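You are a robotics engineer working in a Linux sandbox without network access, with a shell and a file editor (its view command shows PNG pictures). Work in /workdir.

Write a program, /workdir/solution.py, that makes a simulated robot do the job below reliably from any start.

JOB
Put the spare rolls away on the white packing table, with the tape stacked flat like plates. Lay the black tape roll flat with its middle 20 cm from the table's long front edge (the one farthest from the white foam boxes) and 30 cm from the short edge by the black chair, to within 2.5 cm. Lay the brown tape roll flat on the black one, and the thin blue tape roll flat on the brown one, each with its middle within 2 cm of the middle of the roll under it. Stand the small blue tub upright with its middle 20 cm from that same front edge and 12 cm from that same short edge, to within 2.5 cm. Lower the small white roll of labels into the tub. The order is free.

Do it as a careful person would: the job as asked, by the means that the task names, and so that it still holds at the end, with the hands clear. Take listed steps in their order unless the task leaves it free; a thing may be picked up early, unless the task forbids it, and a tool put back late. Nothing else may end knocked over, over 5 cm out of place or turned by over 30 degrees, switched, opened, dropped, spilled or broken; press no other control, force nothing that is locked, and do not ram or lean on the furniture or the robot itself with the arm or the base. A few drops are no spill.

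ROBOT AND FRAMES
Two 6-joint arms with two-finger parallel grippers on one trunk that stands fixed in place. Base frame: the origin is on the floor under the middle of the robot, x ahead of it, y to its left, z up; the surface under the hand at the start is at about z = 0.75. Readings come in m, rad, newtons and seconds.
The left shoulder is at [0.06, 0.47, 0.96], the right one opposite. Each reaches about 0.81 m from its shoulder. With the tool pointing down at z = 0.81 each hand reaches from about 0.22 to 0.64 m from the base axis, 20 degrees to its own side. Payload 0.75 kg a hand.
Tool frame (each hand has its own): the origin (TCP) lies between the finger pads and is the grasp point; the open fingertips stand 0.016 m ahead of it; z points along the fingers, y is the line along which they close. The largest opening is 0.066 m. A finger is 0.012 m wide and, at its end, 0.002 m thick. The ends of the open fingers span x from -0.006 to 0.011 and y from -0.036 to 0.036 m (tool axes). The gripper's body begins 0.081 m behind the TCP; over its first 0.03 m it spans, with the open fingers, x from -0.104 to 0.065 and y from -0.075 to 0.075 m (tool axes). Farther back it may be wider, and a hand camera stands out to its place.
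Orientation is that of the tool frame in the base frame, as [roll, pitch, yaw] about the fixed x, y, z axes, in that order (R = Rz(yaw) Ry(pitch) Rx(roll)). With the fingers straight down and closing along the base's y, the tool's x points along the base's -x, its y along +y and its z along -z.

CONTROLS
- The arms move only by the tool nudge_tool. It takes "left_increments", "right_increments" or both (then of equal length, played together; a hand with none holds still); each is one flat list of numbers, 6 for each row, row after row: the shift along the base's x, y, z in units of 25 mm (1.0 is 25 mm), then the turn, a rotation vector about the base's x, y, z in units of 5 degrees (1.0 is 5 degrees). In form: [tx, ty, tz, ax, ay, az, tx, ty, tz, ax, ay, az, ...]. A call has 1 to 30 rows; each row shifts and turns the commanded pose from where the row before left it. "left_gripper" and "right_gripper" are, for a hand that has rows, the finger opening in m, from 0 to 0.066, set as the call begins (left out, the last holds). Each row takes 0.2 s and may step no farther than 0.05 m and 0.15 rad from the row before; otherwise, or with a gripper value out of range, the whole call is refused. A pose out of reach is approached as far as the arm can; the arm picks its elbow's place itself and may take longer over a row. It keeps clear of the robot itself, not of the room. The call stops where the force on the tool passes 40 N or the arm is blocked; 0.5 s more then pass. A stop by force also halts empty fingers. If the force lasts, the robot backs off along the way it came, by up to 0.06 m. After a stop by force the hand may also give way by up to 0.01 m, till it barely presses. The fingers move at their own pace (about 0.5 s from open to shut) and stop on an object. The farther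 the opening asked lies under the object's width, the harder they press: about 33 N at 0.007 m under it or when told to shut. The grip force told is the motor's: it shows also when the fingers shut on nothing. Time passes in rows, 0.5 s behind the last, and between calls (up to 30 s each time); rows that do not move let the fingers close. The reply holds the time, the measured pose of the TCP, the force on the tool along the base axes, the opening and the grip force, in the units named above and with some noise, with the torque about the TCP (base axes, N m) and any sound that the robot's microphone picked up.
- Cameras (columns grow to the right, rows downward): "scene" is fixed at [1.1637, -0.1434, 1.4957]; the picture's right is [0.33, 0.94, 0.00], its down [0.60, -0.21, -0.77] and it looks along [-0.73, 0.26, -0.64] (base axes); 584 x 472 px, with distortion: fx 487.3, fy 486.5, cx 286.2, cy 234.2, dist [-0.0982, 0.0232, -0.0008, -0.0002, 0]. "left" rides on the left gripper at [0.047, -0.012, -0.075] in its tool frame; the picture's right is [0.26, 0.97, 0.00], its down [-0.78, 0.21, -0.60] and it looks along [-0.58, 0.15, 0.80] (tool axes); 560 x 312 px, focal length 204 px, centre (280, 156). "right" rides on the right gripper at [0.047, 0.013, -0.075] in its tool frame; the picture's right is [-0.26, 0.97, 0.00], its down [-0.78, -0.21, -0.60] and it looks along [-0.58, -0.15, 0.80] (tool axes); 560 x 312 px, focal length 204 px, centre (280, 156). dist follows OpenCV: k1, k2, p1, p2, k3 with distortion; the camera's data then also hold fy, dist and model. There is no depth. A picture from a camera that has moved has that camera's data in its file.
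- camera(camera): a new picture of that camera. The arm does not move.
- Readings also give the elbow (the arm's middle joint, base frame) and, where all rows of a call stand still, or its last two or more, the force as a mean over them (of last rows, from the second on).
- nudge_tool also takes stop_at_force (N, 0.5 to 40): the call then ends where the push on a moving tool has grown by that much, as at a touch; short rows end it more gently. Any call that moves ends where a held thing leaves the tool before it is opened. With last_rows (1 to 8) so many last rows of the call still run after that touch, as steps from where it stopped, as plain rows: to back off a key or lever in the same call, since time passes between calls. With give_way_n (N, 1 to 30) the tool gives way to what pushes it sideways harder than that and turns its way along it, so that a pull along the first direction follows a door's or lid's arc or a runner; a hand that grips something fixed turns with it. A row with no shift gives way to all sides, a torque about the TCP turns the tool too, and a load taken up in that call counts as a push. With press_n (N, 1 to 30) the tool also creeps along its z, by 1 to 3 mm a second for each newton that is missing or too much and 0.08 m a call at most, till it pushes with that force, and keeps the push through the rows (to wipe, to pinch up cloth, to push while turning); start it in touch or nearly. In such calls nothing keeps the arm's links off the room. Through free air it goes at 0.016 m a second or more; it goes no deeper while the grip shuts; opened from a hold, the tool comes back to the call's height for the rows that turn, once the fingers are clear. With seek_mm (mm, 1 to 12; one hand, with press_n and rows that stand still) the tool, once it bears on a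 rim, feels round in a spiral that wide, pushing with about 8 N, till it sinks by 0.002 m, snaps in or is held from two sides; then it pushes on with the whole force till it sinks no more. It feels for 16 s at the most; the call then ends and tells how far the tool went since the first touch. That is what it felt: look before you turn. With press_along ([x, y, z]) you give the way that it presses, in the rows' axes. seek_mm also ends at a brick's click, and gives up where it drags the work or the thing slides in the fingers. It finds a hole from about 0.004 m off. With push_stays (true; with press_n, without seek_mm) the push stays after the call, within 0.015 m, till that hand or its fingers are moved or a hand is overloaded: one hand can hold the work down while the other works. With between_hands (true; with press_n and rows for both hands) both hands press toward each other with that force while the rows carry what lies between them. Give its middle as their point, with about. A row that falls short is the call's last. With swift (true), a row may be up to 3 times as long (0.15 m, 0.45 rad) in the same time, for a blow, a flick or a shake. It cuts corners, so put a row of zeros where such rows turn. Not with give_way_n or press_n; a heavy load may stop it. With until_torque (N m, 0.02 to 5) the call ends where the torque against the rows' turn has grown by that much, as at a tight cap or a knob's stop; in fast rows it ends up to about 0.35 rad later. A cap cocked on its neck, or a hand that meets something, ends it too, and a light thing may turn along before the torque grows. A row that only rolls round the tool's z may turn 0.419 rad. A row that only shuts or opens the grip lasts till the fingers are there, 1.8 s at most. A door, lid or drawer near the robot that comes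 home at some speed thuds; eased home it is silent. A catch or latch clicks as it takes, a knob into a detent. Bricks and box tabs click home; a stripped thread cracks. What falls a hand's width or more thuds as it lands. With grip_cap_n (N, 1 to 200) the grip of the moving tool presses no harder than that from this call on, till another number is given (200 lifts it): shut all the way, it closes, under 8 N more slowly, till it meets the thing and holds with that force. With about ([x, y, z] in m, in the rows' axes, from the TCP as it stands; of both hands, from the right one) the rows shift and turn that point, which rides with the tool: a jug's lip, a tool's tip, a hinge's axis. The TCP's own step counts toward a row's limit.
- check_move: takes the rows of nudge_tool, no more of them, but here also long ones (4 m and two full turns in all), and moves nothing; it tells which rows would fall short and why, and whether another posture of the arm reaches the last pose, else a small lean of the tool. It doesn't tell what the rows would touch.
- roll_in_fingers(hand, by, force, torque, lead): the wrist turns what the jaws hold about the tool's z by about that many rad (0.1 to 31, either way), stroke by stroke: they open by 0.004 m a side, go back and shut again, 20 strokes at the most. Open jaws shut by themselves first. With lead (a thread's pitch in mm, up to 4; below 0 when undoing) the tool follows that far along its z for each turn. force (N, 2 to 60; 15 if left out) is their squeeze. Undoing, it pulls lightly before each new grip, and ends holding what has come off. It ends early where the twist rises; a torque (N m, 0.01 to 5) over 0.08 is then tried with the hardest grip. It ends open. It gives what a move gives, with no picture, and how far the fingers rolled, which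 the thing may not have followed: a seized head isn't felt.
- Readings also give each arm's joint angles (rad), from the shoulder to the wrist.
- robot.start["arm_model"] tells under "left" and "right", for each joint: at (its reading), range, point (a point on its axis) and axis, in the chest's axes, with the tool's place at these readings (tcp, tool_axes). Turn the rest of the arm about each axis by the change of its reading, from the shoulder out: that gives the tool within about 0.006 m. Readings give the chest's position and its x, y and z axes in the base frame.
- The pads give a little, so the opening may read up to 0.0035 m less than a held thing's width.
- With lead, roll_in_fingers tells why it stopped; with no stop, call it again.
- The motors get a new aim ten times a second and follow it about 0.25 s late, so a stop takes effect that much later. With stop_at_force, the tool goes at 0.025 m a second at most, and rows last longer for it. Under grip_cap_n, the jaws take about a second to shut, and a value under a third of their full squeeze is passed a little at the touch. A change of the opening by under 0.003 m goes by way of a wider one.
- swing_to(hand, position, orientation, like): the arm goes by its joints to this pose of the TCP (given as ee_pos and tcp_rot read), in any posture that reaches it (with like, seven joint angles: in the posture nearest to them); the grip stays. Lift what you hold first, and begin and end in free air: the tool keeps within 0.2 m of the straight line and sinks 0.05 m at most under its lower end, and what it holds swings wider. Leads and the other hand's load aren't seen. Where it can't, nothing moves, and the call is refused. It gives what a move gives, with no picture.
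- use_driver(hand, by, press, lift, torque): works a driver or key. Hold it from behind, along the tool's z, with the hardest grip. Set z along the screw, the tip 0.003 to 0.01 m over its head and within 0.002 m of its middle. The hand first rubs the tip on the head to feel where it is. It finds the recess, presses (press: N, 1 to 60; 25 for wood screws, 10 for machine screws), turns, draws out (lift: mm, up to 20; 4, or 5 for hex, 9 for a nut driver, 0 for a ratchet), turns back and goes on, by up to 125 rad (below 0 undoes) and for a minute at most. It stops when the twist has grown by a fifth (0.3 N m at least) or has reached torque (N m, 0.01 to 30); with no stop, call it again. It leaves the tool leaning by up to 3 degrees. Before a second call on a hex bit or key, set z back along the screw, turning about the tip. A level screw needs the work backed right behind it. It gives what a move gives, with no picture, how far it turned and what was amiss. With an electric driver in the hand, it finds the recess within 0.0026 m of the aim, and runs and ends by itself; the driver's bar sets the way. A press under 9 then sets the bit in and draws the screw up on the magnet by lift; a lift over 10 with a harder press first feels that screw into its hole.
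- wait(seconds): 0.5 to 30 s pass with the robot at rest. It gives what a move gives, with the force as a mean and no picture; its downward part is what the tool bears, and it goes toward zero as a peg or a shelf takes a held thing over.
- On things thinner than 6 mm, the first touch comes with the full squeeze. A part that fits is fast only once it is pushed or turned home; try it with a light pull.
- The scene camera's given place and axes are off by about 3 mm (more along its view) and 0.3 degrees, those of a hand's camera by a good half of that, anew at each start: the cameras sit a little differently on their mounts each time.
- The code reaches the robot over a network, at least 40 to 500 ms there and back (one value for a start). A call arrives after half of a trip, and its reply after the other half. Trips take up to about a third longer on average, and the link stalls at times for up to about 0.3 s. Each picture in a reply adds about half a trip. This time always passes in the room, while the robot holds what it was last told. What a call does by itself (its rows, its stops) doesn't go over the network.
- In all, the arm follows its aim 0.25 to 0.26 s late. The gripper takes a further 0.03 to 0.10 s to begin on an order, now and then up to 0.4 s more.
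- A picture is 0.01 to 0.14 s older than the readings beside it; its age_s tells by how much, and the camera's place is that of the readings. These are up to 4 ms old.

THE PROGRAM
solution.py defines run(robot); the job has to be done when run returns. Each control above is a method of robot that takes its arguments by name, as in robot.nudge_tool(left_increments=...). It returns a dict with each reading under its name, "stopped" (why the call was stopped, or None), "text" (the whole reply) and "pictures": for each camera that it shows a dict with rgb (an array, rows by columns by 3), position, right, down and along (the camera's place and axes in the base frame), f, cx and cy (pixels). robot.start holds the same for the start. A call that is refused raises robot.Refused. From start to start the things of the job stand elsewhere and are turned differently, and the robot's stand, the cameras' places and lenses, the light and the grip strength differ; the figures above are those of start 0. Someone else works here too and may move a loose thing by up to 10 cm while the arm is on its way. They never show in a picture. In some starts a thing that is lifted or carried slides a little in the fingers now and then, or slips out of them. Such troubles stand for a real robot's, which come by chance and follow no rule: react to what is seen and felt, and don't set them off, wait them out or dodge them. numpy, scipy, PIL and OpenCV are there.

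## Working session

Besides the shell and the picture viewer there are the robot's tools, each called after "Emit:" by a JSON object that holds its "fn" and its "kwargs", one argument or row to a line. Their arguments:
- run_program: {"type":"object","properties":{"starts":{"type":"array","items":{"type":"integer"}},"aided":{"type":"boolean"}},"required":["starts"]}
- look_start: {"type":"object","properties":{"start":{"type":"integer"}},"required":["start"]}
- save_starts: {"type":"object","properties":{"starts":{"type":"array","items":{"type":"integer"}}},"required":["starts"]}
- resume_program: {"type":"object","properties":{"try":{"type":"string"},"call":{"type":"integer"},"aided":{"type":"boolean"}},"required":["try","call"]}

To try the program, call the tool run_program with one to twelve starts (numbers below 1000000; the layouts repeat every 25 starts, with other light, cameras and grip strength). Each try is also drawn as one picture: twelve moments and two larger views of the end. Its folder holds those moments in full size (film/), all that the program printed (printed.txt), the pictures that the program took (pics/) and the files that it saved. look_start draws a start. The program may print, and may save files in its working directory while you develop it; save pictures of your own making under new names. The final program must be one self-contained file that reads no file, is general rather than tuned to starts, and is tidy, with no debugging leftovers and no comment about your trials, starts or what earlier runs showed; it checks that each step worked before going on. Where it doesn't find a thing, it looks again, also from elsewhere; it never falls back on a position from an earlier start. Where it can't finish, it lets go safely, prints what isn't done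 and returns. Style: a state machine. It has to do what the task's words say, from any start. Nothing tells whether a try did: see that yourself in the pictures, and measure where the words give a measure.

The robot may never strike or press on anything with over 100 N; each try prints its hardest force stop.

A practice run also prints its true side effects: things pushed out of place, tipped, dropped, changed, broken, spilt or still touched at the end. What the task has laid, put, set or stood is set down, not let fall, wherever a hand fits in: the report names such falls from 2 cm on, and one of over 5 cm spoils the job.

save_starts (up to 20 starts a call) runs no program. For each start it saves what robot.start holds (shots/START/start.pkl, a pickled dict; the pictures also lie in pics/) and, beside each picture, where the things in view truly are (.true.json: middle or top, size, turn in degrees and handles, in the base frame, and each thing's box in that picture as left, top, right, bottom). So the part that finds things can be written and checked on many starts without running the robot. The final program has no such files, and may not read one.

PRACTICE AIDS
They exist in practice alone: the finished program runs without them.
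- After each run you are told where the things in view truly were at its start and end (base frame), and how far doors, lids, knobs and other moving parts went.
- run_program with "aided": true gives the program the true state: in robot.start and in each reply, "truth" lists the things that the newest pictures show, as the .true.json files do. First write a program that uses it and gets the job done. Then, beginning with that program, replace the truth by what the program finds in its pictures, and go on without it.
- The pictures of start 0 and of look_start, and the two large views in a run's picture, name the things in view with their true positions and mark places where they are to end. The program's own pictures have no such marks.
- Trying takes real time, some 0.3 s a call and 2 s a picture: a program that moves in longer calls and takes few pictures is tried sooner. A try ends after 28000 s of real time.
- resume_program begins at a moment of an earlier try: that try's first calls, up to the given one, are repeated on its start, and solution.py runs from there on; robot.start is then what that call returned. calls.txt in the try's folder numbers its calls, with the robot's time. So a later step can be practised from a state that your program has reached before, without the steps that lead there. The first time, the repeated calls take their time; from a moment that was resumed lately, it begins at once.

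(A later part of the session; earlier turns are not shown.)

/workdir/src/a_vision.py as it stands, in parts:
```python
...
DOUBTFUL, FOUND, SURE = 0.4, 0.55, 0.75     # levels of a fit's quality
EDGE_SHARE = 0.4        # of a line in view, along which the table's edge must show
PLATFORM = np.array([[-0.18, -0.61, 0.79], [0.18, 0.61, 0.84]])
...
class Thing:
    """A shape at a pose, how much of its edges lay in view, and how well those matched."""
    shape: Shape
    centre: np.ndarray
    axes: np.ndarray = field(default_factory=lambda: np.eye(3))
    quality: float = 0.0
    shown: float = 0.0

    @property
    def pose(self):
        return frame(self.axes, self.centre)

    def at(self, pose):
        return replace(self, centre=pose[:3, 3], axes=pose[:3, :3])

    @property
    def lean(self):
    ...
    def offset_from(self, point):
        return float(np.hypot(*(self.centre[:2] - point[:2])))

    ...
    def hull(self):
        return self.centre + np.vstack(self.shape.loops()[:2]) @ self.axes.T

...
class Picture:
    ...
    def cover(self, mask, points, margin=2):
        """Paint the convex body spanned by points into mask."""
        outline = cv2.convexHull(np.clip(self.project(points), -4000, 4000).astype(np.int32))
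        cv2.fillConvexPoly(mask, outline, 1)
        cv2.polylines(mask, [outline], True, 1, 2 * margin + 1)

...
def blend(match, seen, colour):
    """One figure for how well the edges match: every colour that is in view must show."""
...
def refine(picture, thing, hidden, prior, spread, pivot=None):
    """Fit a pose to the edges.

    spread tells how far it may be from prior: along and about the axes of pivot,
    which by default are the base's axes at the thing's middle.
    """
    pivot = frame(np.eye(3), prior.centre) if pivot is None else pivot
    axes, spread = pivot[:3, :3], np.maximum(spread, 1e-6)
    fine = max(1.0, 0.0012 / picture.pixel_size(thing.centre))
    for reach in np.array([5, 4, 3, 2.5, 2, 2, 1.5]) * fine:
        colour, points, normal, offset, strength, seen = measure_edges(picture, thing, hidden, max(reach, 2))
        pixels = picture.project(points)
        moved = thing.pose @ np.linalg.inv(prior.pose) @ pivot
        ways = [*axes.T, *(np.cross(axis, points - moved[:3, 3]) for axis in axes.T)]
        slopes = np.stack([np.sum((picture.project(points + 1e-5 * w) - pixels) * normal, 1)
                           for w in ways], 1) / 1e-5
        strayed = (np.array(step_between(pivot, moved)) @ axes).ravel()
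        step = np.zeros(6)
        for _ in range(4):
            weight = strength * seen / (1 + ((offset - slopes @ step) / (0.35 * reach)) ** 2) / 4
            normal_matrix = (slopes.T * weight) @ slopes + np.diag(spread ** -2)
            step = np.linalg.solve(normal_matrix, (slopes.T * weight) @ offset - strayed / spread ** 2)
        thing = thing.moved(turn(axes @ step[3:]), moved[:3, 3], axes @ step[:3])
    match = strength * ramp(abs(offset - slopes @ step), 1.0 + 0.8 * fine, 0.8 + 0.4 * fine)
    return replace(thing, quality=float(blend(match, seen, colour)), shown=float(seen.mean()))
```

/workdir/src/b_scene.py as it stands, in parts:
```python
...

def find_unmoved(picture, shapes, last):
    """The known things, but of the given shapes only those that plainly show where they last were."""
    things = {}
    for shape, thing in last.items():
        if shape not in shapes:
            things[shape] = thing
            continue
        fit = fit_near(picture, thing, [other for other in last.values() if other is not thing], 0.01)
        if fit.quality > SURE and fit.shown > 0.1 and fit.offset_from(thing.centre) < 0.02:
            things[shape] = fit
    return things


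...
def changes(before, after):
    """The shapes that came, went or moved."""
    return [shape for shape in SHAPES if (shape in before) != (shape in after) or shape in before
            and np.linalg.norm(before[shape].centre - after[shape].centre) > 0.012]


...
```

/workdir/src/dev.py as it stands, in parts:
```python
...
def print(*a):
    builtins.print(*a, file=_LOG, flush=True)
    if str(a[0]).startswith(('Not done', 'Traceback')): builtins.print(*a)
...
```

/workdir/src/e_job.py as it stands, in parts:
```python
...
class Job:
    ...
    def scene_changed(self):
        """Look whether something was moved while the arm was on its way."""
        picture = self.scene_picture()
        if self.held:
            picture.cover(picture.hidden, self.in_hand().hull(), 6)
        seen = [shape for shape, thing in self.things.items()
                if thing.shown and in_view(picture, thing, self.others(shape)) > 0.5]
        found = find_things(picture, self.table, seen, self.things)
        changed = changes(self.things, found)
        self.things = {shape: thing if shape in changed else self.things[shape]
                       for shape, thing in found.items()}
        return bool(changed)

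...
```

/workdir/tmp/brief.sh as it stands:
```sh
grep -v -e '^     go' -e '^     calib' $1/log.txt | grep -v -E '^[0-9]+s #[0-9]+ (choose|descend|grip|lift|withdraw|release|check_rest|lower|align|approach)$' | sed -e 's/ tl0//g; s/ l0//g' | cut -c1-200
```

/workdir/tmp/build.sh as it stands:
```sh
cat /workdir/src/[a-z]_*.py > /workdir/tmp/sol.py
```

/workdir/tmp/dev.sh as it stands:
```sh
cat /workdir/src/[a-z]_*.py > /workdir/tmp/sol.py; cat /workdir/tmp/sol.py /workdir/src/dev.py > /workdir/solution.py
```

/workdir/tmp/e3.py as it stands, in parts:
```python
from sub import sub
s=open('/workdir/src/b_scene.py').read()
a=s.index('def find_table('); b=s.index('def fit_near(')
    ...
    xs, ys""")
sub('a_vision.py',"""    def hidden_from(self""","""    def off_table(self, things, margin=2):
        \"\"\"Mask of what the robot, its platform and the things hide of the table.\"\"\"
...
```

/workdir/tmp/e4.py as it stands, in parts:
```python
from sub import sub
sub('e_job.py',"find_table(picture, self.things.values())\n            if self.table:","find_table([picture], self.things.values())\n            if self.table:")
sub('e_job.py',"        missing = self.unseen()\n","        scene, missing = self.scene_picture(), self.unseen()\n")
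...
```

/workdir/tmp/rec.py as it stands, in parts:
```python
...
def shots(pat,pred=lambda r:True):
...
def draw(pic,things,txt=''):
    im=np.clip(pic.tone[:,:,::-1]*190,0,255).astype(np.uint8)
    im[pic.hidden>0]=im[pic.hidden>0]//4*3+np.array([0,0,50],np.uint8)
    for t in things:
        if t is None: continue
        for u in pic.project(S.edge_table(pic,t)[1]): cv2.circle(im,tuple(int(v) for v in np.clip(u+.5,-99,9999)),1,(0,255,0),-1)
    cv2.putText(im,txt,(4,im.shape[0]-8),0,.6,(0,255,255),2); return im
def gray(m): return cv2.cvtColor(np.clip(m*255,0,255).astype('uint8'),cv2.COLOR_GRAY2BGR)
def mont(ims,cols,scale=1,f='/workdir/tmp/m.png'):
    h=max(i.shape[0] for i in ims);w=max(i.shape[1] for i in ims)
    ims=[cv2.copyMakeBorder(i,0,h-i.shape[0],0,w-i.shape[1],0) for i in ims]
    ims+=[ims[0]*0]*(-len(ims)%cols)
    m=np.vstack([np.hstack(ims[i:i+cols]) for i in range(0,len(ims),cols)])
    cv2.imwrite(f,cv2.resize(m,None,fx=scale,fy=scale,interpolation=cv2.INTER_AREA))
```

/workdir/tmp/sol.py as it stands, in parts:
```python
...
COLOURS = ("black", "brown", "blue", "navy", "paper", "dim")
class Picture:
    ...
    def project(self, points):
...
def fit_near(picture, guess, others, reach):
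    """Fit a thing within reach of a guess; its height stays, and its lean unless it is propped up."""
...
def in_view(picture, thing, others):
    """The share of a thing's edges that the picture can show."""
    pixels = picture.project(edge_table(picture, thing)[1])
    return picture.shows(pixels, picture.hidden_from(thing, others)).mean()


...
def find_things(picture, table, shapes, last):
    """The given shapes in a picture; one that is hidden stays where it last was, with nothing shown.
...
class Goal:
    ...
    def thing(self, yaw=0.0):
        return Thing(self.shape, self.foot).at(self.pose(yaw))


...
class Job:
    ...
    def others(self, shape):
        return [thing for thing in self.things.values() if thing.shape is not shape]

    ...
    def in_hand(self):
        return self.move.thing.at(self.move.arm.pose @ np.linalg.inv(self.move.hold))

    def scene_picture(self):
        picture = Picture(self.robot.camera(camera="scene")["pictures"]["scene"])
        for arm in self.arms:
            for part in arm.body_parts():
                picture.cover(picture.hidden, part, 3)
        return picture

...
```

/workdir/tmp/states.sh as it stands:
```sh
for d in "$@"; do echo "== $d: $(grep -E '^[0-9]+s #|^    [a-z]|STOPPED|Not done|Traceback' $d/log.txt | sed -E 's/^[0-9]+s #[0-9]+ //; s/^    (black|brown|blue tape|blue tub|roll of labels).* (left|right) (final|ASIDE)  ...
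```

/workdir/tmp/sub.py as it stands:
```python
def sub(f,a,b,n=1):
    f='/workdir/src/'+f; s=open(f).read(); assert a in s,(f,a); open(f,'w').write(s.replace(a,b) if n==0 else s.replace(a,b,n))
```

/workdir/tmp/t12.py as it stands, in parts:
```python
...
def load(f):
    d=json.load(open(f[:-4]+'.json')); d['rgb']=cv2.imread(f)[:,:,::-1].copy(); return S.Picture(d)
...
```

Emit:
{"fn": "run_program", "kwargs": {
  "starts": [128,189,127,147,70,17],
  "aided": true
}}

```text
start 128: the program ran to its end; ended at 314 s after 206 calls; force stops 0; side effects: none; picture: runs/022_start128/film.png
truly, at the start (base frame, m): duct tape middle [0.325, 0.25, 0.774], turned -90.0 degrees; front packing table strip top [0.315, 0.397, 0.75], turned -90.0 degrees; packing tape roll middle [0.291, -0.066, 0.774], turned 162.0 degrees; masking tape middle [0.534, 0.18, 0.762], turned 9.0 degrees; blue tub middle [0.501, 0.026, 0.794], turned -90.0 degrees; label roll middle [0.272, 0.102, 0.787], turned 130.0 degrees; marker pen middle [0.335, 0.55, 0.759], turned -90.0 degrees
truly, at the end (base frame, m): duct tape middle [0.388, 0.087, 0.774], turned -111.0 degrees; front packing table strip top [0.315, 0.397, 0.75], turned -90.0 degrees; packing tape roll middle [0.39, 0.085, 0.822], turned 158.0 degrees; masking tape middle [0.392, 0.084, 0.858], turned -4.0 degrees; blue tub middle [0.381, -0.097, 0.794], turned -44.0 degrees; label roll middle [0.382, -0.096, 0.791], turned 129.0 degrees; kitchen scale tare button middle [0.155, -0.964, 0.839], slid to -0.0 (shut 0.0, open 0.002); crossed-out label middle [-0.009, -0.97, 0.821], turned -90.0 degrees; shipping label middle [-0.063, -0.97, 0.821], turned -90.0 degrees; marker pen middle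 [0.335, 0.55, 0.759], turned -90.0 degrees; label backing sheet middle [-0.09, -0.97, 0.82], turned -90.0 degrees; shipping label middle [-0.117, -0.97, 0.821], turned -90.0 degrees; left grey cupboard door middle [0.073, -0.877, 0.65], turned to 0.0 degrees (shut 0.0, open 108.0); kitchen scale middle [0.21, -1.05, 0.829], turned 180.0 degrees
truly, parts that move: left grey cupboard door turns from 0 (shut) to 108 (open) degrees: 0 at the start, 0 to 0 on the way, 0 at the end; kitchen scale tare button slides from 0 (shut) to 2 (open) mm: -0 at the start, -0 to -0 on the way, -0 at the end

start 189: the program ran to its end; ended at 291 s after 163 calls; force stops 0; side effects: none; picture: runs/022_start189/film.png
truly, at the start (base frame, m): duct tape middle [0.283, 0.24, 0.774], turned -3.0 degrees; front packing table strip top [0.315, 0.397, 0.75], turned -90.0 degrees; packing tape roll middle [0.32, -0.053, 0.774], turned -180.0 degrees; masking tape middle [0.555, 0.171, 0.762], turned -64.0 degrees; blue tub middle [0.573, -0.004, 0.794], turned -90.0 degrees; label roll middle [0.28, 0.1, 0.787], turned -90.0 degrees
truly, at the end (base frame, m): duct tape middle [0.383, 0.1, 0.774], turned -1.0 degrees; front packing table strip top [0.315, 0.397, 0.75], turned -90.0 degrees; packing tape roll middle [0.386, 0.098, 0.822], turned -160.0 degrees; masking tape middle [0.389, 0.101, 0.858], turned -100.0 degrees; blue tub middle [0.394, -0.086, 0.794], turned -68.0 degrees; label roll middle [0.393, -0.076, 0.791], turned -110.0 degrees; kitchen scale tare button middle [0.155, -0.964, 0.839], slid to -0.0 (shut 0.0, open 0.002); crossed-out label middle [-0.009, -0.97, 0.821], turned -90.0 degrees; shipping label middle [-0.063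, -0.97, 0.821], turned -90.0 degrees; label backing sheet middle [-0.09, -0.97, 0.82], turned -90.0 degrees; marker pen middle [0.33, 0.55, 0.759], turned -90.0 degrees; shipping label middle [-0.117, -0.97, 0.821], turned -90.0 degrees; left grey cupboard door middle [0.073, -0.877, 0.65], turned to 0.0 degrees (shut 0.0, open 108.0); kitchen scale middle [0.21, -1.05, 0.829], turned 180.0 degrees; shipping label middle [-0.171, -0.97, 0.821], turned -90.0 degrees
truly, parts that move: left grey cupboard door turns from 0 (shut) to 108 (open) degrees: 0 at the start, 0 to 0 on the way, 0 at the end; kitchen scale tare button slides from 0 (shut) to 2 (open) mm: -0 at the start, -0 to -0 on the way, -0 at the end

start 127: the program ran to its end; ended at 823 s after 255 calls; force stops 0; side effects: none; picture: runs/022_start127/film.png
truly, at the start (base frame, m): duct tape middle [0.301, 0.14, 0.774], turned -81.0 degrees; front packing table strip top [0.315, 0.297, 0.75], turned -90.0 degrees; packing tape roll middle [0.27, -0.15, 0.774], turned -90.0 degrees; masking tape middle [0.543, 0.098, 0.762], turned -19.0 degrees; blue tub middle [0.644, -0.188, 0.794], turned -90.0 degrees; label roll middle [0.257, 0.014, 0.787], turned -16.0 degrees
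truly, at the end (base frame, m): duct tape middle [0.39, -0.003, 0.774], turned -75.0 degrees; front packing table strip top [0.315, 0.297, 0.75], turned -90.0 degrees; packing tape roll middle [0.389, -0.002, 0.822], turned -89.0 degrees; masking tape middle [0.543, 0.098, 0.762], turned -19.0 degrees; blue tub middle [0.393, -0.184, 0.794], turned -40.0 degrees; label roll middle [0.394, -0.181, 0.791], turned -11.0 degrees; kitchen scale tare button middle [0.155, -1.064, 0.839], slid to -0.0 (shut 0.0, open 0.002); marker pen middle [0.3, 0.45, 0.759], turned -90.0 degrees; crossed-out label middle [-0.009, -1.07, 0.821], turned -90.0 degrees; shipping label middle [-0.063, -1.07, 0.821], turned -90.0 degrees; label backing sheet middle [-0.09, -1.07, 0.82], turned -90.0 degrees
truly, parts that move: kitchen scale tare button slides from 0 (shut) to 2 (open) mm: -0 at the start, -0 to -0 on the way, -0 at the end
Not done: the blue tape roll is not in its place.

start 147: the program ran to its end; ended at 322 s after 179 calls; force stops 0; side effects: none; picture: runs/022_start147/film.png
truly, at the start (base frame, m): duct tape middle [0.325, 0.2, 0.774], turned -90.0 degrees; front packing table strip top [0.315, 0.347, 0.75], turned -90.0 degrees; packing tape roll middle [0.314, -0.119, 0.774], turned -175.0 degrees; masking tape middle [0.556, 0.122, 0.762], turned 77.0 degrees; blue tub middle [0.506, -0.132, 0.794], turned -90.0 degrees; label roll middle [0.276, 0.048, 0.787], turned 173.0 degrees
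truly, at the end (base frame, m): duct tape middle [0.389, 0.046, 0.774], turned -101.0 degrees; front packing table strip top [0.315, 0.347, 0.75], turned -90.0 degrees; packing tape roll middle [0.393, 0.043, 0.822], turned -177.0 degrees; masking tape middle [0.397, 0.041, 0.858], turned 57.0 degrees; blue tub middle [0.392, -0.133, 0.794], turned -41.0 degrees; label roll middle [0.392, -0.128, 0.791], turned -166.0 degrees; kitchen scale tare button middle [0.155, -1.014, 0.839], slid to -0.0 (shut 0.0, open 0.002); crossed-out label middle [-0.009, -1.02, 0.821], turned -90.0 degrees; marker pen middle [0.335, 0.5, 0.759], turned -90.0 degrees; shipping label middle [-0.063, -1.02, 0.821], turned -90.0 degrees; label backing sheet middle [-0.09, -1.02, 0.82], turned -90.0 degrees; shipping label middle [-0.117, -1.02, 0.821], turned -90.0 degrees; left grey cupboard door middle [0.073, -0.927, 0.65], turned to 0.0 degrees (shut 0.0, open 108.0)
truly, parts that move: left grey cupboard door turns from 0 (shut) to 108 (open) degrees: 0 at the start, 0 to 0 on the way, 0 at the end; kitchen scale tare button slides from 0 (shut) to 2 (open) mm: -0 at the start, -0 to -0 on the way, -0 at the end

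start 70: the program ran to its end; ended at 258 s after 173 calls; force stops 0; side effects: none; picture: runs/022_start70/film.png
truly, at the start (base frame, m): duct tape middle [0.267, 0.15, 0.774], turned -90.0 degrees; front packing table strip top [0.315, 0.297, 0.75], turned -90.0 degrees; packing tape roll middle [0.283, -0.139, 0.774], turned -5.0 degrees; masking tape middle [0.534, 0.085, 0.762], turned 10.0 degrees; blue tub middle [0.637, -0.084, 0.794], turned -90.0 degrees; label roll middle [0.272, -0.012, 0.787], turned 159.0 degrees; blue tray top [0.637, -0.084, 0.754], turned -90.0 degrees
truly, at the end (base frame, m): duct tape middle [0.39, -0.008, 0.774], turned -81.0 degrees; front packing table strip top [0.315, 0.297, 0.75], turned -90.0 degrees; packing tape roll middle [0.393, -0.011, 0.822], turned -5.0 degrees; masking tape middle [0.397, -0.014, 0.858], turned 3.0 degrees; blue tub middle [0.391, -0.188, 0.794], turned -31.0 degrees; label roll middle [0.391, -0.186, 0.791], turned 69.0 degrees; marker pen middle [0.277, 0.45, 0.759], turned -90.0 degrees; kitchen scale tare button middle [0.155, -1.064, 0.839], slid to -0.0 (shut 0.0, open 0.002); crossed-out label middle [-0.009, -1.07, 0.821], turned -90.0 degrees
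truly, parts that move: kitchen scale tare button slides from 0 (shut) to 2 (open) mm: -0 at the start, -0 to -0 on the way, -0 at the end

start 17: the program ran to its end; ended at 234 s after 148 calls; force stops 0; side effects: none; picture: runs/022_start17/film.png
truly, at the start (base frame, m): duct tape middle [0.382, 0.184, 0.774], turned 91.0 degrees; front packing table strip top [0.365, 0.347, 0.75], turned -90.0 degrees; packing tape roll middle [0.36, -0.112, 0.774], turned -23.0 degrees; masking tape middle [0.587, 0.12, 0.762], turned -80.0 degrees; blue tub middle [0.669, -0.156, 0.794], turned -90.0 degrees; label roll middle [0.33, 0.05, 0.787], turned -90.0 degrees; blue tray top [0.669, -0.156, 0.754], turned -90.0 degrees
truly, at the end (base frame, m): duct tape middle [0.436, 0.032, 0.774], turned 75.0 degrees; front packing table strip top [0.365, 0.347, 0.75], turned -90.0 degrees; packing tape roll middle [0.44, 0.034, 0.822], turned -22.0 degrees; masking tape middle [0.44, 0.026, 0.858], turned -103.0 degrees; blue tub middle [0.437, -0.143, 0.794], turned -20.0 degrees; label roll middle [0.437, -0.14, 0.791], turned -50.0 degrees; blue tray top [0.437, -0.143, 0.754], turned -20.0 degrees; kitchen scale tare button middle [0.205, -1.014, 0.839], slid to -0.0 (shut 0.0, open 0.002); crossed-out label middle [0.041, -1.02, 0.821], turned -90.0 degrees; shipping label middle [-0.013, -1.02, 0.821], turned -90.0 degrees; label backing sheet middle [-0.04, -1.02, 0.82], turned -90.0 degrees; shipping label middle [-0.067, -1.02, 0.821], turned -90.0 degrees; marker pen middle [0.38, 0.5, 0.759], turned -90.0 degrees
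truly, parts that move: left grey cupboard door turns from 0 (shut) to 108 (open) degrees: 0 at the start, 0 to 0 on the way, 0 at the end; kitchen scale tare button slides from 0 (shut) to 2 (open) mm: -0 at the start, -0 to -0 on the way, -0 at the end
```

```bash
cd /workdir; sh tmp/states.sh runs/022_*; sh tmp/brief.sh runs/022_start127 | awk '/blue tape roll (left|right)/{c++} c>=1 && c<3' | cut -c1-250 | head -40; grep -m3 'find#' runs/022_start127/log.txt
```

```text
== runs/022_start127: [black left final 0.03 t0] OK [brown right final 0.23 t0] OK [blue tub right final 0.82 t20] OK [roll of labels right final 0.09 t0] OK survey search choose [blue tape left final 0.19 t10] approach withdraw survey search choose [blue tape left final 0.19 t10] approach withdraw survey search choose [blue tape left final 0.19 t10] approach withdraw survey search choose [blue tape left final 0.19 t10] approach withdraw survey search choose [blue tape left final 0.19 t10] approach withdraw survey search choose [blue tape left final 0.19 t10] approach withdraw survey search choose [blue tape left final 0.19 t10] approach withdraw survey search choose [blue tape left final 0.19 t10] approach withdraw survey search choose choose finish Not done: the blue tape roll is not in its place. 
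== runs/022_start128: [black left final 0.02 t0] approach descend withdraw [black left final 0.05 t0] approach descend grip lift carry align STOP#35(the held thing left ) lost withdraw [black left final 0.10 t0] OK [brown left final 0.13 t0] OK [blue tub right final 0.88 t20] OK [roll of labels right final 1.05 t20] OK [blue tape left final 0.02 t0] approach descend grip lift lost withdraw [blue tape left final 0.03 t0] OK choose finish 
== runs/022_start147: [black left final 0.00 t0] OK [brown left final 0.66 t20] OK [blue tub right final 0.11 t4] OK [blue tub right final 0.03 t4] OK [roll of labels right final 0.24 t10] OK survey search choose [blue tape left final 0.16 t10] OK choose finish 
== runs/022_start17: [black left final 0.06 t0] OK [brown right final 0.30 t10] OK [blue tub right final 1.83 t30] OK [roll of labels right final 0.54 t10] OK [blue tape left final 0.34 t20] OK choose finish 
== runs/022_start189: [black left final 0.07 t0] OK [brown left final 0.11 t10] OK [blue tub left final 2.04 t30] approach descend withdraw [blue tub left final 5.82 t44] OK [roll of labels right final 1.34 t20] OK [blue tape left final 0.09 t0] OK choose finish 
== runs/022_start70: survey search choose [black left final 0.07 t0] OK [brown right final 0.04 t0] approach descend withdraw [brown right final 0.19 t10] OK [blue tub right final 2.66 t30] OK [roll of labels right final 0.33 t0] OK [blue tape left final 0.31 t10] OK choose finish 
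    blue tape roll left final cost 0.19 tilt 10 [552.2 111.9 762.5] [399.6  16.5 846. ]
     find#128 brown q0.90 s0.61 [11.6 18.4 -0. ] | blue q0.47 s1.00 l69 [-336.2  514.4   44.2] ['blue']
269s #129 survey
     find#133 black q0.79 s1.00 [10.5 19.7 -0. ] | brown q0.95 s1.00 [10.6 18.5 -0. ] | blue q0.68 s1.00 [ 9.2 13.9  0.5] | navy q0.95 s0.60 [10.9 27.8 -0. ] | paper q0.48 s1.00 [ 9.4 21.8 -0. ] ['blu
     find#134 black q0.79 s1.00 [10.5 19.7 -0. ] | brown q0.95 s1.00 [10.6 18.6 -0. ] | blue q0.74 s1.00 [ 9.2 13.9  0.5] | navy q0.95 s0.60 [10.9 27.8 -0. ] | paper q0.45 s1.00 [ 9.3 21.6 -0. ] []
278s #134 search
     find#138 paper q0.82 s0.00 [ 9.2 16.5 -0. ] ['paper']
    blue tape roll left final cost 0.19 tilt 10 [552.2 111.9 762.5] [399.6  16.6 846. ]
     find#144 brown q0.91 s0.60 [11.5 18.3 -0. ] | blue q0.65 s1.00 l36 [ 237.  -121.8   27.9] ['blue']
331s #145 survey
     find#149 black q0.79 s1.00 [10.5 19.7 -0. ] | brown q0.95 s1.00 [10.6 18.5 -0. ] | blue q0.74 s1.00 [ 9.2 13.8  0.5] | navy q0.95 s0.60 [10.9 27.8 -0. ] | paper q0.51 s1.00 [ 9.4 21.8 -0. ] ['blu
     find#150 black q0.79 s1.00 [10.5 19.7 -0. ] | brown q0.95 s1.00 [10.6 18.6 -0. ] | blue q0.73 s1.00 [ 9.2 13.9  0.5] | navy q0.95 s0.60 [10.9 27.8 -0. ] | paper q0.46 s1.00 [ 9.3 21.6 -0. ] []
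340s #150 search
     find#154 paper q0.86 s0.00 [ 9.3 15.9 -0. ] ['paper']
     find#5 black q0.83 s1.00 l0 [11.5 17.7 -0. ] tl0 | brown q0.87 s0.87 l0 [11.8 20.5 -0. ] tl0 | blue q0.71 s1.00 l0 [ 9.1 13.8  0.5] tl0 | navy q0.90 s1.00 l0 [ 8.6 10.6 -0. ] tl0 | paper q0.69 s1.00 l0 [12.9 20.8 -0. ] tl0 ['black', 'brown', 'blue', 'navy', 'paper']
     find#9 black q0.77 s0.84 l0 [11.6 17.9 -0. ] tl0 | blue q0.72 s1.00 l0 [ 9.2 13.8  0.5] tl0 | navy q0.89 s1.00 l0 [ 8.6 10.8 -0. ] tl0 []
     find#21 navy q0.90 s1.00 l0 [ 8.6 10.5 -0. ] tl0 | paper q0.70 s1.00 l0 [13.  20.6 -0. ] tl0 | blue q0.68 s1.00 l0 [ 9.1 14.1  0.5] tl0 []
```

```bash
cd /workdir/tmp; cat > t39.py <<'E'
from rec import *
ims=[]
for r,job in shots('022_start127',lambda r:r['n'] in (5,128,133)):
    p=job.scene_picture(); b=job.things.get(S.BLUE) or S.find_things(p,None,[S.BLUE],{})[S.BLUE]
    if r['n']==133: b=keep
    keep=b
    f=S.fit_near(p,b,job.others(S.BLUE),.01); print(r['n'],f.quality,f.shown,S.in_view(p,b,job.others(S.BLUE)),(f.centre-b.centre)*1000)
    u,v=p.project(b.centre).astype(int)
    cr=lambda im: cv2.resize(cv2.copyMakeBorder(im,60,60,60,60,0)[v+20:v+100,u+10:u+110],None,fx=4,fy=4,interpolation=cv2.INTER_NEAREST)
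    ims+=[cr(draw(p,[])),cr(draw(p,[f])),cr(gray(p.masks[S.COLOURS.index('blue')])),cr(gray(p.masks[S.COLOURS.index('navy')]))]
mont(ims,4)
E
python t39.py; grep -A12 'find#1[0-9][0-9]' ../runs/022_start147/log.txt | grep -E 'find#|search' | cut -c1-260 | head
```

```text
5 0.7067504067746317 1.0 1.0 [ 0. -0. -0.]
128 0.3946923815761665 0.9477611940298507 0.9477611940298507 [-0.  -0.2 -0. ]
133 0.680140915894674 1.0 1.0 [-0. -0. -0.]
     find#104 blue q0.89 s1.00 l0 [-6.3 18.3  0.5] tl0 | paper q0.88 s1.00 l0 [-4.4 20.  -0. ] tl0 []
     find#114 black q0.88 s0.31 l0 [-5.4 16.5 -0. ] tl0 | brown q0.90 s1.00 l0 [-5.4 19.2 -0. ] tl0 | blue q0.89 s1.00 l0 [-6.3 18.4  0.5] tl0 | navy q0.92 s0.56 l0 [-6.2 28.9 -0. ] tl0 | paper q0.91 s1.00 l0 [-4.4 20.  -0. ] tl0 []
     find#119 blue q0.89 s1.00 l0 [-6.3 18.3  0.5] tl0 | paper q0.84 s1.00 l0 [-4.2 20.1 -0. ] tl0 | brown q0.92 s1.00 l0 [-5.3 19.3 -0. ] tl0 | navy q0.93 s0.56 l0 [-6. 29. -0.] tl0 []
     find#131 blue q0.90 s1.00 l0 [-6.3 18.3  0.5] tl0 | brown q0.92 s1.00 l0 [-5.2 19.2 -0. ] tl0 []
     find#143 black q0.88 s0.31 l0 [-5.4 16.4 -0. ] tl0 | brown q0.92 s1.00 l0 [-5.3 19.2 -0. ] tl0 | blue q0.90 s1.00 l0 [-6.3 18.4  0.5] tl0 | navy q0.95 s0.56 l0 [-5.7 30.  -0. ] tl0 | paper q0.55 s1.00 l0 [-6.7 10.  -4. ] tl0 []
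     find#144 black q0.88 s0.31 l0 [-5.4 16.5 -0. ] tl0 | brown q0.92 s1.00 l0 [-5.3 19.2 -0. ] tl0 | blue q0.90 s1.00 l0 [-6.3 18.4  0.5] tl0 | navy q0.95 s0.56 l0 [-5.7 30.  -0. ] tl0 | paper q0.52 s1.00 l0 [-7.1  9.6 -4. ] tl0 []
254s #144 search
     find#148 paper q0.88 s0.00 l0 [-5.5 17.6 -0. ] tl0 ['paper']
     find#154 blue q0.82 s0.96 l0 [-6.3 18.1  0.5] tl0 | brown q0.91 s0.77 l0 [-4.4 18.8 -0. ] tl0 []
     find#168  []
```

View /workdir/tmp/m.png

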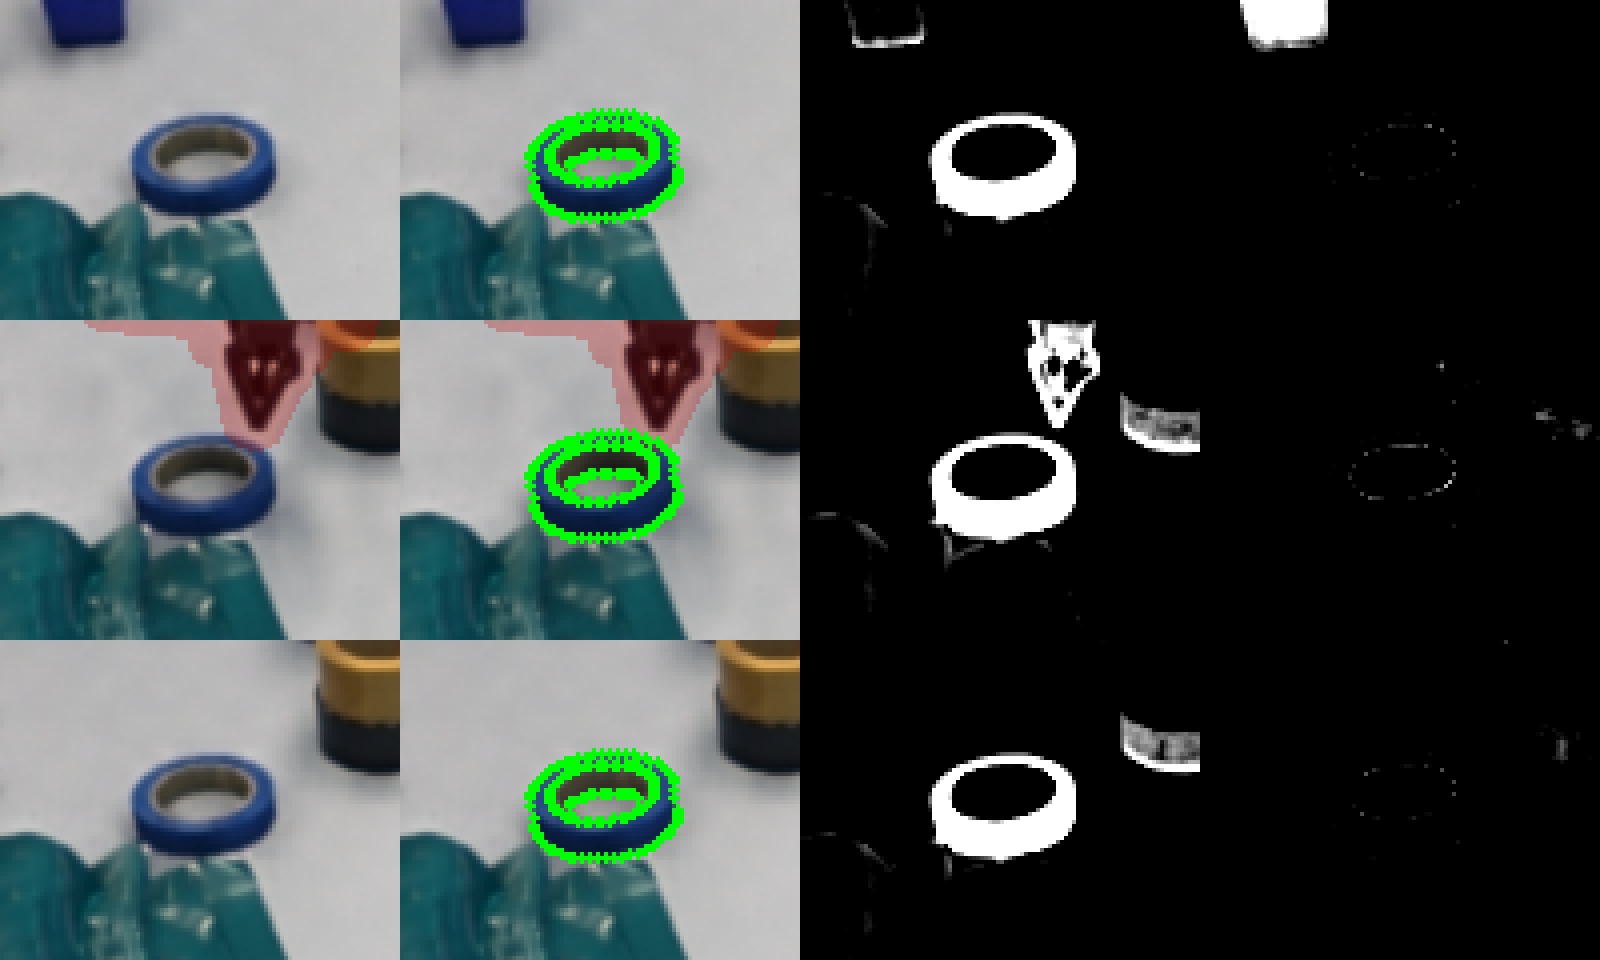

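```bash
cd /workdir/tmp; cat > e5.py <<'E'
from sub import sub
sub('a_vision.py',"""    quality: float = 0.0
    shown: float = 0.0
""","""    quality: float = 0.0
    shown: float = 0.0
    outline: float = 0.0        # the quality by the edges of its own colour alone
""")
sub('a_vision.py',"""    return replace(thing, quality=float(blend(match, seen, colour)), shown=float(seen.mean()))""",
"""    own = colour == COLOURS.index(thing.shape.colour)
    return replace(thing, quality=float(blend(match, seen, colour)), shown=float(seen.mean()),
                   outline=float(blend(match, seen & own, colour)))""")
E
python e5.py; sh build.sh; cat > t40.py <<'E'
# unmoved test: known thing vs truth, scene shots
from rec import *
import sys
rows=[]; prev={}
for r,job in shots(sys.argv[1],lambda r:r['cam']=='scene' and r['things']):
    if not r['truth']: continue
    p=job.scene_picture()
    if job.held: p.cover(p.hidden,job.in_hand().hull(),6)
    d={s:t.centre-np.array(r['truth'][s.name]['centre']) for s,t in job.things.items()}
    m=np.median(list(d.values()),0)
    for s,t in job.things.items():
        o=job.others(s); f=S.fit_near(p,t,o,.01)
        rows.append((r['run'],r['n'],r['state'],s.colour,np.linalg.norm(d[s]-m)*1000,S.in_view(p,t,o),f.quality,f.outline,f.shown,f.offset_from(t.centre)*1000,np.degrees(t.lean)))
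pickle.dump(rows,open(sys.argv[2],'wb'))
E
python t40.py '0[0]*' u1.pkl & python t40.py '0[12]*' u2.pkl; wait; cat > t41.py <<'E'
import pickle,numpy as np
R=pickle.load(open('u1.pkl','rb'))+pickle.load(open('u2.pkl','rb'))
R=[r for r in R if r[5]>(.2 if r[2]=='survey' else .5) and r[10]<5 and '011_start212' not in r[0]]
f=lambda r:'%s %d %s %s moved %.0f view %.2f q%.2f o%.2f s%.2f off%.0f'%r[:10]
U=[r for r in R if r[4]<15]; M=[r for r in R if r[4]>25]
print(len(U),len(M))
print('unmoved, lowest'); [print(f(r)) for r in sorted(U,key=lambda r:max(r[6],r[7]))[:16]]
print('moved, highest'); [print(f(r)) for r in sorted(M,key=lambda r:-max(r[6],r[7]))[:14]]
E
python t41.py
```

```text
3263 16
unmoved, lowest
017_start90 156 survey brown moved 1 view 0.24 q0.38 o0.38 s0.26 off8
009_start116 143 survey brown moved 1 view 0.26 q0.39 o0.39 s0.26 off1
022_start70 173 survey brown moved 0 view 0.27 q0.46 o0.46 s0.27 off0
011_start210 292 survey brown moved 0 view 0.23 q0.48 o0.48 s0.23 off0
009_start114 149 survey brown moved 1 view 0.23 q0.48 o0.48 s0.23 off4
022_start127 61 survey black moved 1 view 0.30 q0.49 o0.49 s0.26 off22
008_start105 151 survey brown moved 0 view 0.25 q0.49 o0.49 s0.25 off0
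022_start127 197 survey black moved 0 view 0.29 q0.49 o0.49 s0.25 off22
011_start206 186 survey brown moved 0 view 0.26 q0.50 o0.50 s0.26 off1
011_start210 346 survey brown moved 1 view 0.23 q0.51 o0.51 s0.23 off0
011_start210 374 survey brown moved 0 view 0.23 q0.51 o0.51 s0.23 off0
022_start127 181 survey black moved 0 view 0.29 q0.52 o0.52 s0.25 off23
011_start210 319 survey brown moved 0 view 0.23 q0.52 o0.52 s0.23 off0
022_start127 198 survey black moved 0 view 0.29 q0.52 o0.52 s0.25 off22
022_start127 249 survey black moved 0 view 0.29 q0.52 o0.52 s0.25 off22
009_start115 164 survey brown moved 1 view 0.27 q0.52 o0.52 s0.26 off2
moved, highest
022_start127 229 survey blue moved 26 view 1.00 q0.64 o0.96 s1.00 off1
008_start100 72 survey navy moved 92 view 1.00 q0.16 o0.16 s1.00 off19
009_start115 51 survey brown moved 89 view 0.98 q0.12 o0.11 s0.89 off43
011_start211 75 survey navy moved 63 view 1.00 q0.10 o0.10 s1.00 off36
011_start207 46 survey brown moved 84 view 1.00 q0.04 o0.10 s1.00 off17
010_start204 19 survey black moved 84 view 1.00 q0.04 o0.09 s1.00 off20
011_start210 147 survey blue moved 61 view 1.00 q0.09 o0.06 s1.00 off24
022_start189 75 survey navy moved 93 view 1.00 q0.09 o0.09 s0.94 off43
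009_start112 17 survey black moved 99 view 1.00 q0.03 o0.08 s1.00 off21
009_start108 131 survey blue moved 90 view 1.00 q0.05 o0.08 s1.00 off7
013_start213 18 survey black moved 68 view 1.00 q0.07 o0.04 s1.00 off16
011_start206 159 survey blue moved 62 view 1.00 q0.06 o0.03 s1.00 off3
013_start212 49 survey brown moved 91 view 1.00 q0.03 o0.04 s1.00 off6
022_start128 17 survey black moved 80 view 1.00 q0.04 o0.02 s1.00 off18
```

```bash
cd /workdir/tmp; cat > e6.py <<'E'
from sub import sub
sub('e_job.py',"""        seen = [shape for shape, thing in self.things.items()
                if thing.shown and in_view(picture, thing, self.others(shape)) > 0.5]
        found = find_things(picture, self.table, seen, self.things)
""","""        gone = [shape for shape, thing in self.things.items()
                if thing.shown and seems_gone(picture, thing, self.others(shape))]
        found = find_things(picture, self.table, gone, self.things)
""")
sub('b_scene.py',"""def find_unmoved(""","""def seems_gone(picture, thing, others):
    \"\"\"Whether a thing's place is in view without its outline, which shows in the arm's shade too.\"\"\"
    if in_view(picture, thing, others) < 0.5:
        return False
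    fit = fit_near(picture, thing, others, 0.01)
    return fit.outline < DOUBTFUL or fit.offset_from(thing.centre) > MOVED


def find_unmoved(""")
sub('b_scene.py',"after[shape].centre) > 0.012]","after[shape].centre) > MOVED]")
sub('a_vision.py',"EDGE_SHARE =","MOVED = 0.012           # a thing that is found farther off has moved\nEDGE_SHARE =")
E
python e6.py; sh dev.sh; python - <<'E'
import pickle,numpy as np
R=pickle.load(open('u1.pkl','rb'))+pickle.load(open('u2.pkl','rb'))
f=lambda r:'%s %d %s %s moved %.0f view %.2f q%.2f o%.2f s%.2f off%.0f'%r[:10]
U=[r for r in R if r[5]>.5 and r[10]<5 and r[4]<15 and '011_start212' not in r[0]]
print('mid-move'); [print(f(r)) for r in sorted([r for r in U if r[2]!='survey'],key=lambda r:r[7])[:6]]
print('big offsets'); [print(f(r)) for r in U if r[2]!='survey' and r[9]>8]
print('survey'); [print(f(r)) for r in sorted([r for r in U if r[2]=='survey' and '127' not in r[0]],key=lambda r:r[6])[:8]]
[print(f(r)) for r in sorted([r for r in U if r[2]=='survey' and '127' in r[0]],key=lambda r:r[6])[:3]]
E
```

```text
mid-move
013_start212 83 approach brown moved 1 view 0.59 q0.55 o0.38 s0.59 off1
011_start211 136 approach paper moved 2 view 1.00 q0.69 o0.51 s1.00 off1
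008_start101 155 align brown moved 1 view 0.82 q0.70 o0.53 s0.82 off0
013_start212 175 align brown moved 1 view 0.98 q0.71 o0.54 s0.98 off0
022_start189 40 approach brown moved 5 view 0.53 q0.71 o0.56 s0.52 off2
011_start207 117 align brown moved 1 view 0.85 q0.72 o0.56 s0.85 off0
big offsets
009_start113 49 align navy moved 5 view 1.00 q0.69 o0.69 s1.00 off10
009_start113 65 approach navy moved 4 view 1.00 q0.69 o0.69 s1.00 off10
022_start127 49 align navy moved 6 view 1.00 q0.81 o0.81 s1.00 off11
survey
022_start147 143 survey paper moved 2 view 1.00 q0.51 o0.80 s1.00 off1
022_start147 144 survey paper moved 9 view 1.00 q0.52 o0.80 s1.00 off1
011_start206 59 survey black moved 1 view 1.00 q0.67 o0.75 s1.00 off1
013_start212 216 survey navy moved 1 view 0.99 q0.68 o0.68 s1.00 off1
013_start212 107 survey navy moved 1 view 1.00 q0.69 o0.69 s1.00 off4
013_start212 36 survey navy moved 0 view 1.00 q0.69 o0.69 s1.00 off0
013_start212 49 survey navy moved 0 view 1.00 q0.69 o0.69 s1.00 off0
010_start201 65 survey black moved 1 view 1.00 q0.69 o0.72 s1.00 off0
022_start127 181 survey paper moved 3 view 1.00 q0.42 o0.88 s1.00 off5
022_start127 165 survey paper moved 4 view 1.00 q0.45 o0.88 s1.00 off6
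022_start127 134 survey paper moved 2 view 1.00 q0.45 o0.88 s1.00 off0
```

```bash
cd /workdir/tmp; python - <<'E'
from sub import sub
sub('b_scene.py',"return fit.outline < DOUBTFUL or","return max(fit.quality, fit.outline) < DOUBTFUL or")
E
sh dev.sh
cd ..; sh tmp/brief.sh runs/022_start147 | awk '/blue tub (left|right)/{c++} c>=1 && c<3' | cut -c1-230 | head -24;  sh tmp/brief.sh runs/022_start189 | awk '/blue tub (left|right)/{c++} c>=1 && c<3' | cut -c1-230 | head -24; cat src/scen.py >> solution.py
```

```text
    blue tub right final cost 0.11 tilt 4 [ 497.9 -116.7  794. ] [ 381.1 -114.6  750. ]
     find#65 blue q0.90 s1.00 [-6.3 18.3  0.5] | navy q0.90 s1.00 [-8.1 15.4 -0. ] | paper q0.91 s1.00 [-4.4 20.  -0. ] | brown q0.87 s1.00 [-5.3 19.7 -0. ] []
     locate#66 navy q0.80 s0.80 [-7.8 13.2 -0.5] [ 0.3 -2.1 -0.5]
     locate#68 navy q0.77 s0.55 [-5.1 13.5 -0.1] [ 3.  -1.8 -0.1]
     locate#72 navy q0.90 s0.45 l1 [-5.1 13.7  0.9] [ 3.1 -1.7  0.9]
     hold#75 True [0.93] navy q0.93 s0.38 l1 [-7.  14.2  0.8] [ 0.5 61.  35.9] [-0.1  3.2] gap 2.4
138s #75 carry
     hold#77 True [0.89] navy q0.89 s0.36 l1 [-7.4 12.   1.4] tl1 [ 1.8 61.6 36. ] [-0.4  3. ] gap 2.4
     find#78 blue q0.89 s1.00 [-6.3 18.3  0.5] | paper q0.90 s1.00 [-4.5 20.  -0. ] []
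150s #84 survey
     find#88 black q0.88 s0.31 [-5.4 16.5 -0. ] | brown q0.91 s1.00 [-5.4 19.3 -0. ] | blue q0.88 s1.00 [-6.3 18.3  0.5] | navy q0.94 s0.54 [-6.2 28.2 -0. ] | paper q0.91 s1.00 [-4.4 20.  -0. ] ['navy
    blue tub right final cost 0.03 tilt 4 [382.8 -96.8 794. ] [ 381.1 -114.6  750. ]
     find#92 blue q0.89 s1.00 [-6.3 18.3  0.5] | paper q0.89 s1.00 [-4.4 20.  -0. ] | brown q0.91 s1.00 [-5.4 19.2 -0. ] | navy q0.93 s0.53 [-5.9 28.1 -0. ] []
     locate#93 navy q0.82 s0.82 [-7.3 18.7 -1. ] [-1.1 -9.5 -1. ]
     locate#95 navy q0.89 s0.48 [-4.8 21.3 -0.1] [ 1.4 -6.9 -0.1]
     locate#98 navy q0.91 s0.45 l1 [-5.2 20.5  1.5] [ 1.  -7.7  1.5]
     hold#101 True [0.85] navy q0.85 s0.36 l1 [-6.2 22.3  2.4] tl1 [ 1.3 61.2 32.8] [-0.8  3.5] gap 2.3
181s #101 carry
     hold#103 True [0.89] navy q0.89 s0.36 l1 [-6.8 22.2  2.4] tl1 [ 1.3 61.5 33.3] [-0.6  3.3] gap 2.3
     find#104 blue q0.89 s1.00 [-6.3 18.3  0.5] | paper q0.88 s1.00 [-4.4 20.  -0. ] []
193s #110 survey
     find#114 black q0.88 s0.31 [-5.4 16.5 -0. ] | brown q0.90 s1.00 [-5.4 19.2 -0. ] | blue q0.89 s1.00 [-6.3 18.4  0.5] | navy q0.92 s0.56 [-6.2 28.9 -0. ] | paper q0.91 s1.00 [-4.4 20.  -0. ] []
    roll of labels right final cost 0.24 tilt 10 [271.6  68.  787. ] [ 382.8 -106.1  754. ]
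     find#119 blue q0.89 s1.00 [-6.3 18.3  0.5] | paper q0.84 s1.00 [-4.2 20.1 -0. ] | brown q0.92 s1.00 [-5.3 19.3 -0. ] | navy q0.93 s0.56 [-6. 29. -0.] []
    blue tub left final cost 2.04 tilt 30 [566.7  11.5 794. ] [385.1 -60.7 750. ]
     find#67 blue q0.91 s1.00 [-5.9 17.2  0.5] | navy q0.87 s0.95 [-6.5 15.5 -0. ] | paper q0.95 s1.00 [-2.8 20.6 -0. ] | brown q0.80 s1.00 [-4.6 20.6 -0. ] []
     locate#68 navy q0.94 s0.62 [-1.9 17.6 -0.4] [ 4.5  2.1 -0.4]
     locate#70 None 
129s #71 survey
     find#75 black q0.89 s0.26 [-3.5 16.8 -0. ] | brown q0.81 s1.00 [-4.6 20.5 -0. ] | blue q0.90 s1.00 [-5.9 17.2  0.5] | navy q0.92 s1.00 [-7.8 15.7 -0. ] | paper q0.92 s1.00 [-2.8 20.6 -0. ] ['navy
    blue tub left final cost 5.82 tilt 44 [653.2  34.7 794. ] [385.1 -60.7 750. ]
     find#80 blue q0.91 s1.00 [-5.9 17.4  0.5] | paper q0.96 s1.00 [-2.8 20.6 -0. ] | brown q0.81 s1.00 [-4.7 20.5 -0. ] | navy q0.91 s0.79 [-8.3 15.  -0. ] []
     locate#81 navy q0.80 s0.61 [-4.9 17.2 -0.5] [ 2.9  1.5 -0.5]
     locate#83 navy q0.93 s0.61 [-5.4 16.9 -0. ] [ 2.4  1.2 -0. ]
     locate#89 navy q0.91 s0.70 l1 [-5.4 16.6 -0.2] [ 2.4  0.9 -0.2]
     hold#92 True [0.73, 0.83, 0.86, 0.52] navy q0.86 s0.49 l15 [-4.8 16.2 -0.7] tl14 [-23.1  60.7  27.7] [36.8  3.8] gap 2.3
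166s #92 carry
     hold#94 True [0.83] navy q0.83 s0.46 l1 [-4.9 17.3  1.9] tl2 [-23.1  60.3  28.9] [36.   4.1] gap 2.3
     find#95 blue q0.91 s1.00 [-5.9 17.1  0.5] | paper q0.90 s1.00 [-2.7 20.6 -0. ] | brown q0.71 s0.65 [-5.  17.1 -0. ] []
181s #101 survey
     find#106 black q0.85 s0.26 [-3.6 16.8 -0. ] | brown q0.80 s1.00 [-4.6 20.2 -0. ] | blue q0.89 s1.00 [-5.9 17.2  0.5] | navy q0.96 s0.66 [-4.9 30.5 -0. ] | paper q0.91 s1.00 [-2.8 20.6 -0. ] []
    roll of labels right final cost 1.34 tilt 20 [277.2 120.6 787. ] [389.1 -59.5 754. ]
     find#111 blue q0.90 s1.00 [-5.9 17.1  0.5] | paper q0.91 s1.00 [-2.9 20.6 -0. ] | brown q0.80 s1.00 [-4.6 20.2 -0. ] | navy q0.96 s0.66 [-4.9 30.5 -0. ] []
     locate#112 paper q0.93 s1.00 [-2.8 20.4  0.4] [ 0.1 -0.2  0.4]
     locate#114 paper q0.96 s1.00 [-3.3 20.6  0.6] [-0.4 -0.1  0.6]
     locate#117 paper q0.95 s0.91 [-3.3 20.6  0.5] [-0.4 -0.   0.5]
     hold#120 True [0.9] paper q0.90 s0.79 l1 [-3.3 20.2  1. ] tl1 [ 8.   0.8 21.7] [-19.9   0.3] gap 53.3
217s #120 carry
```

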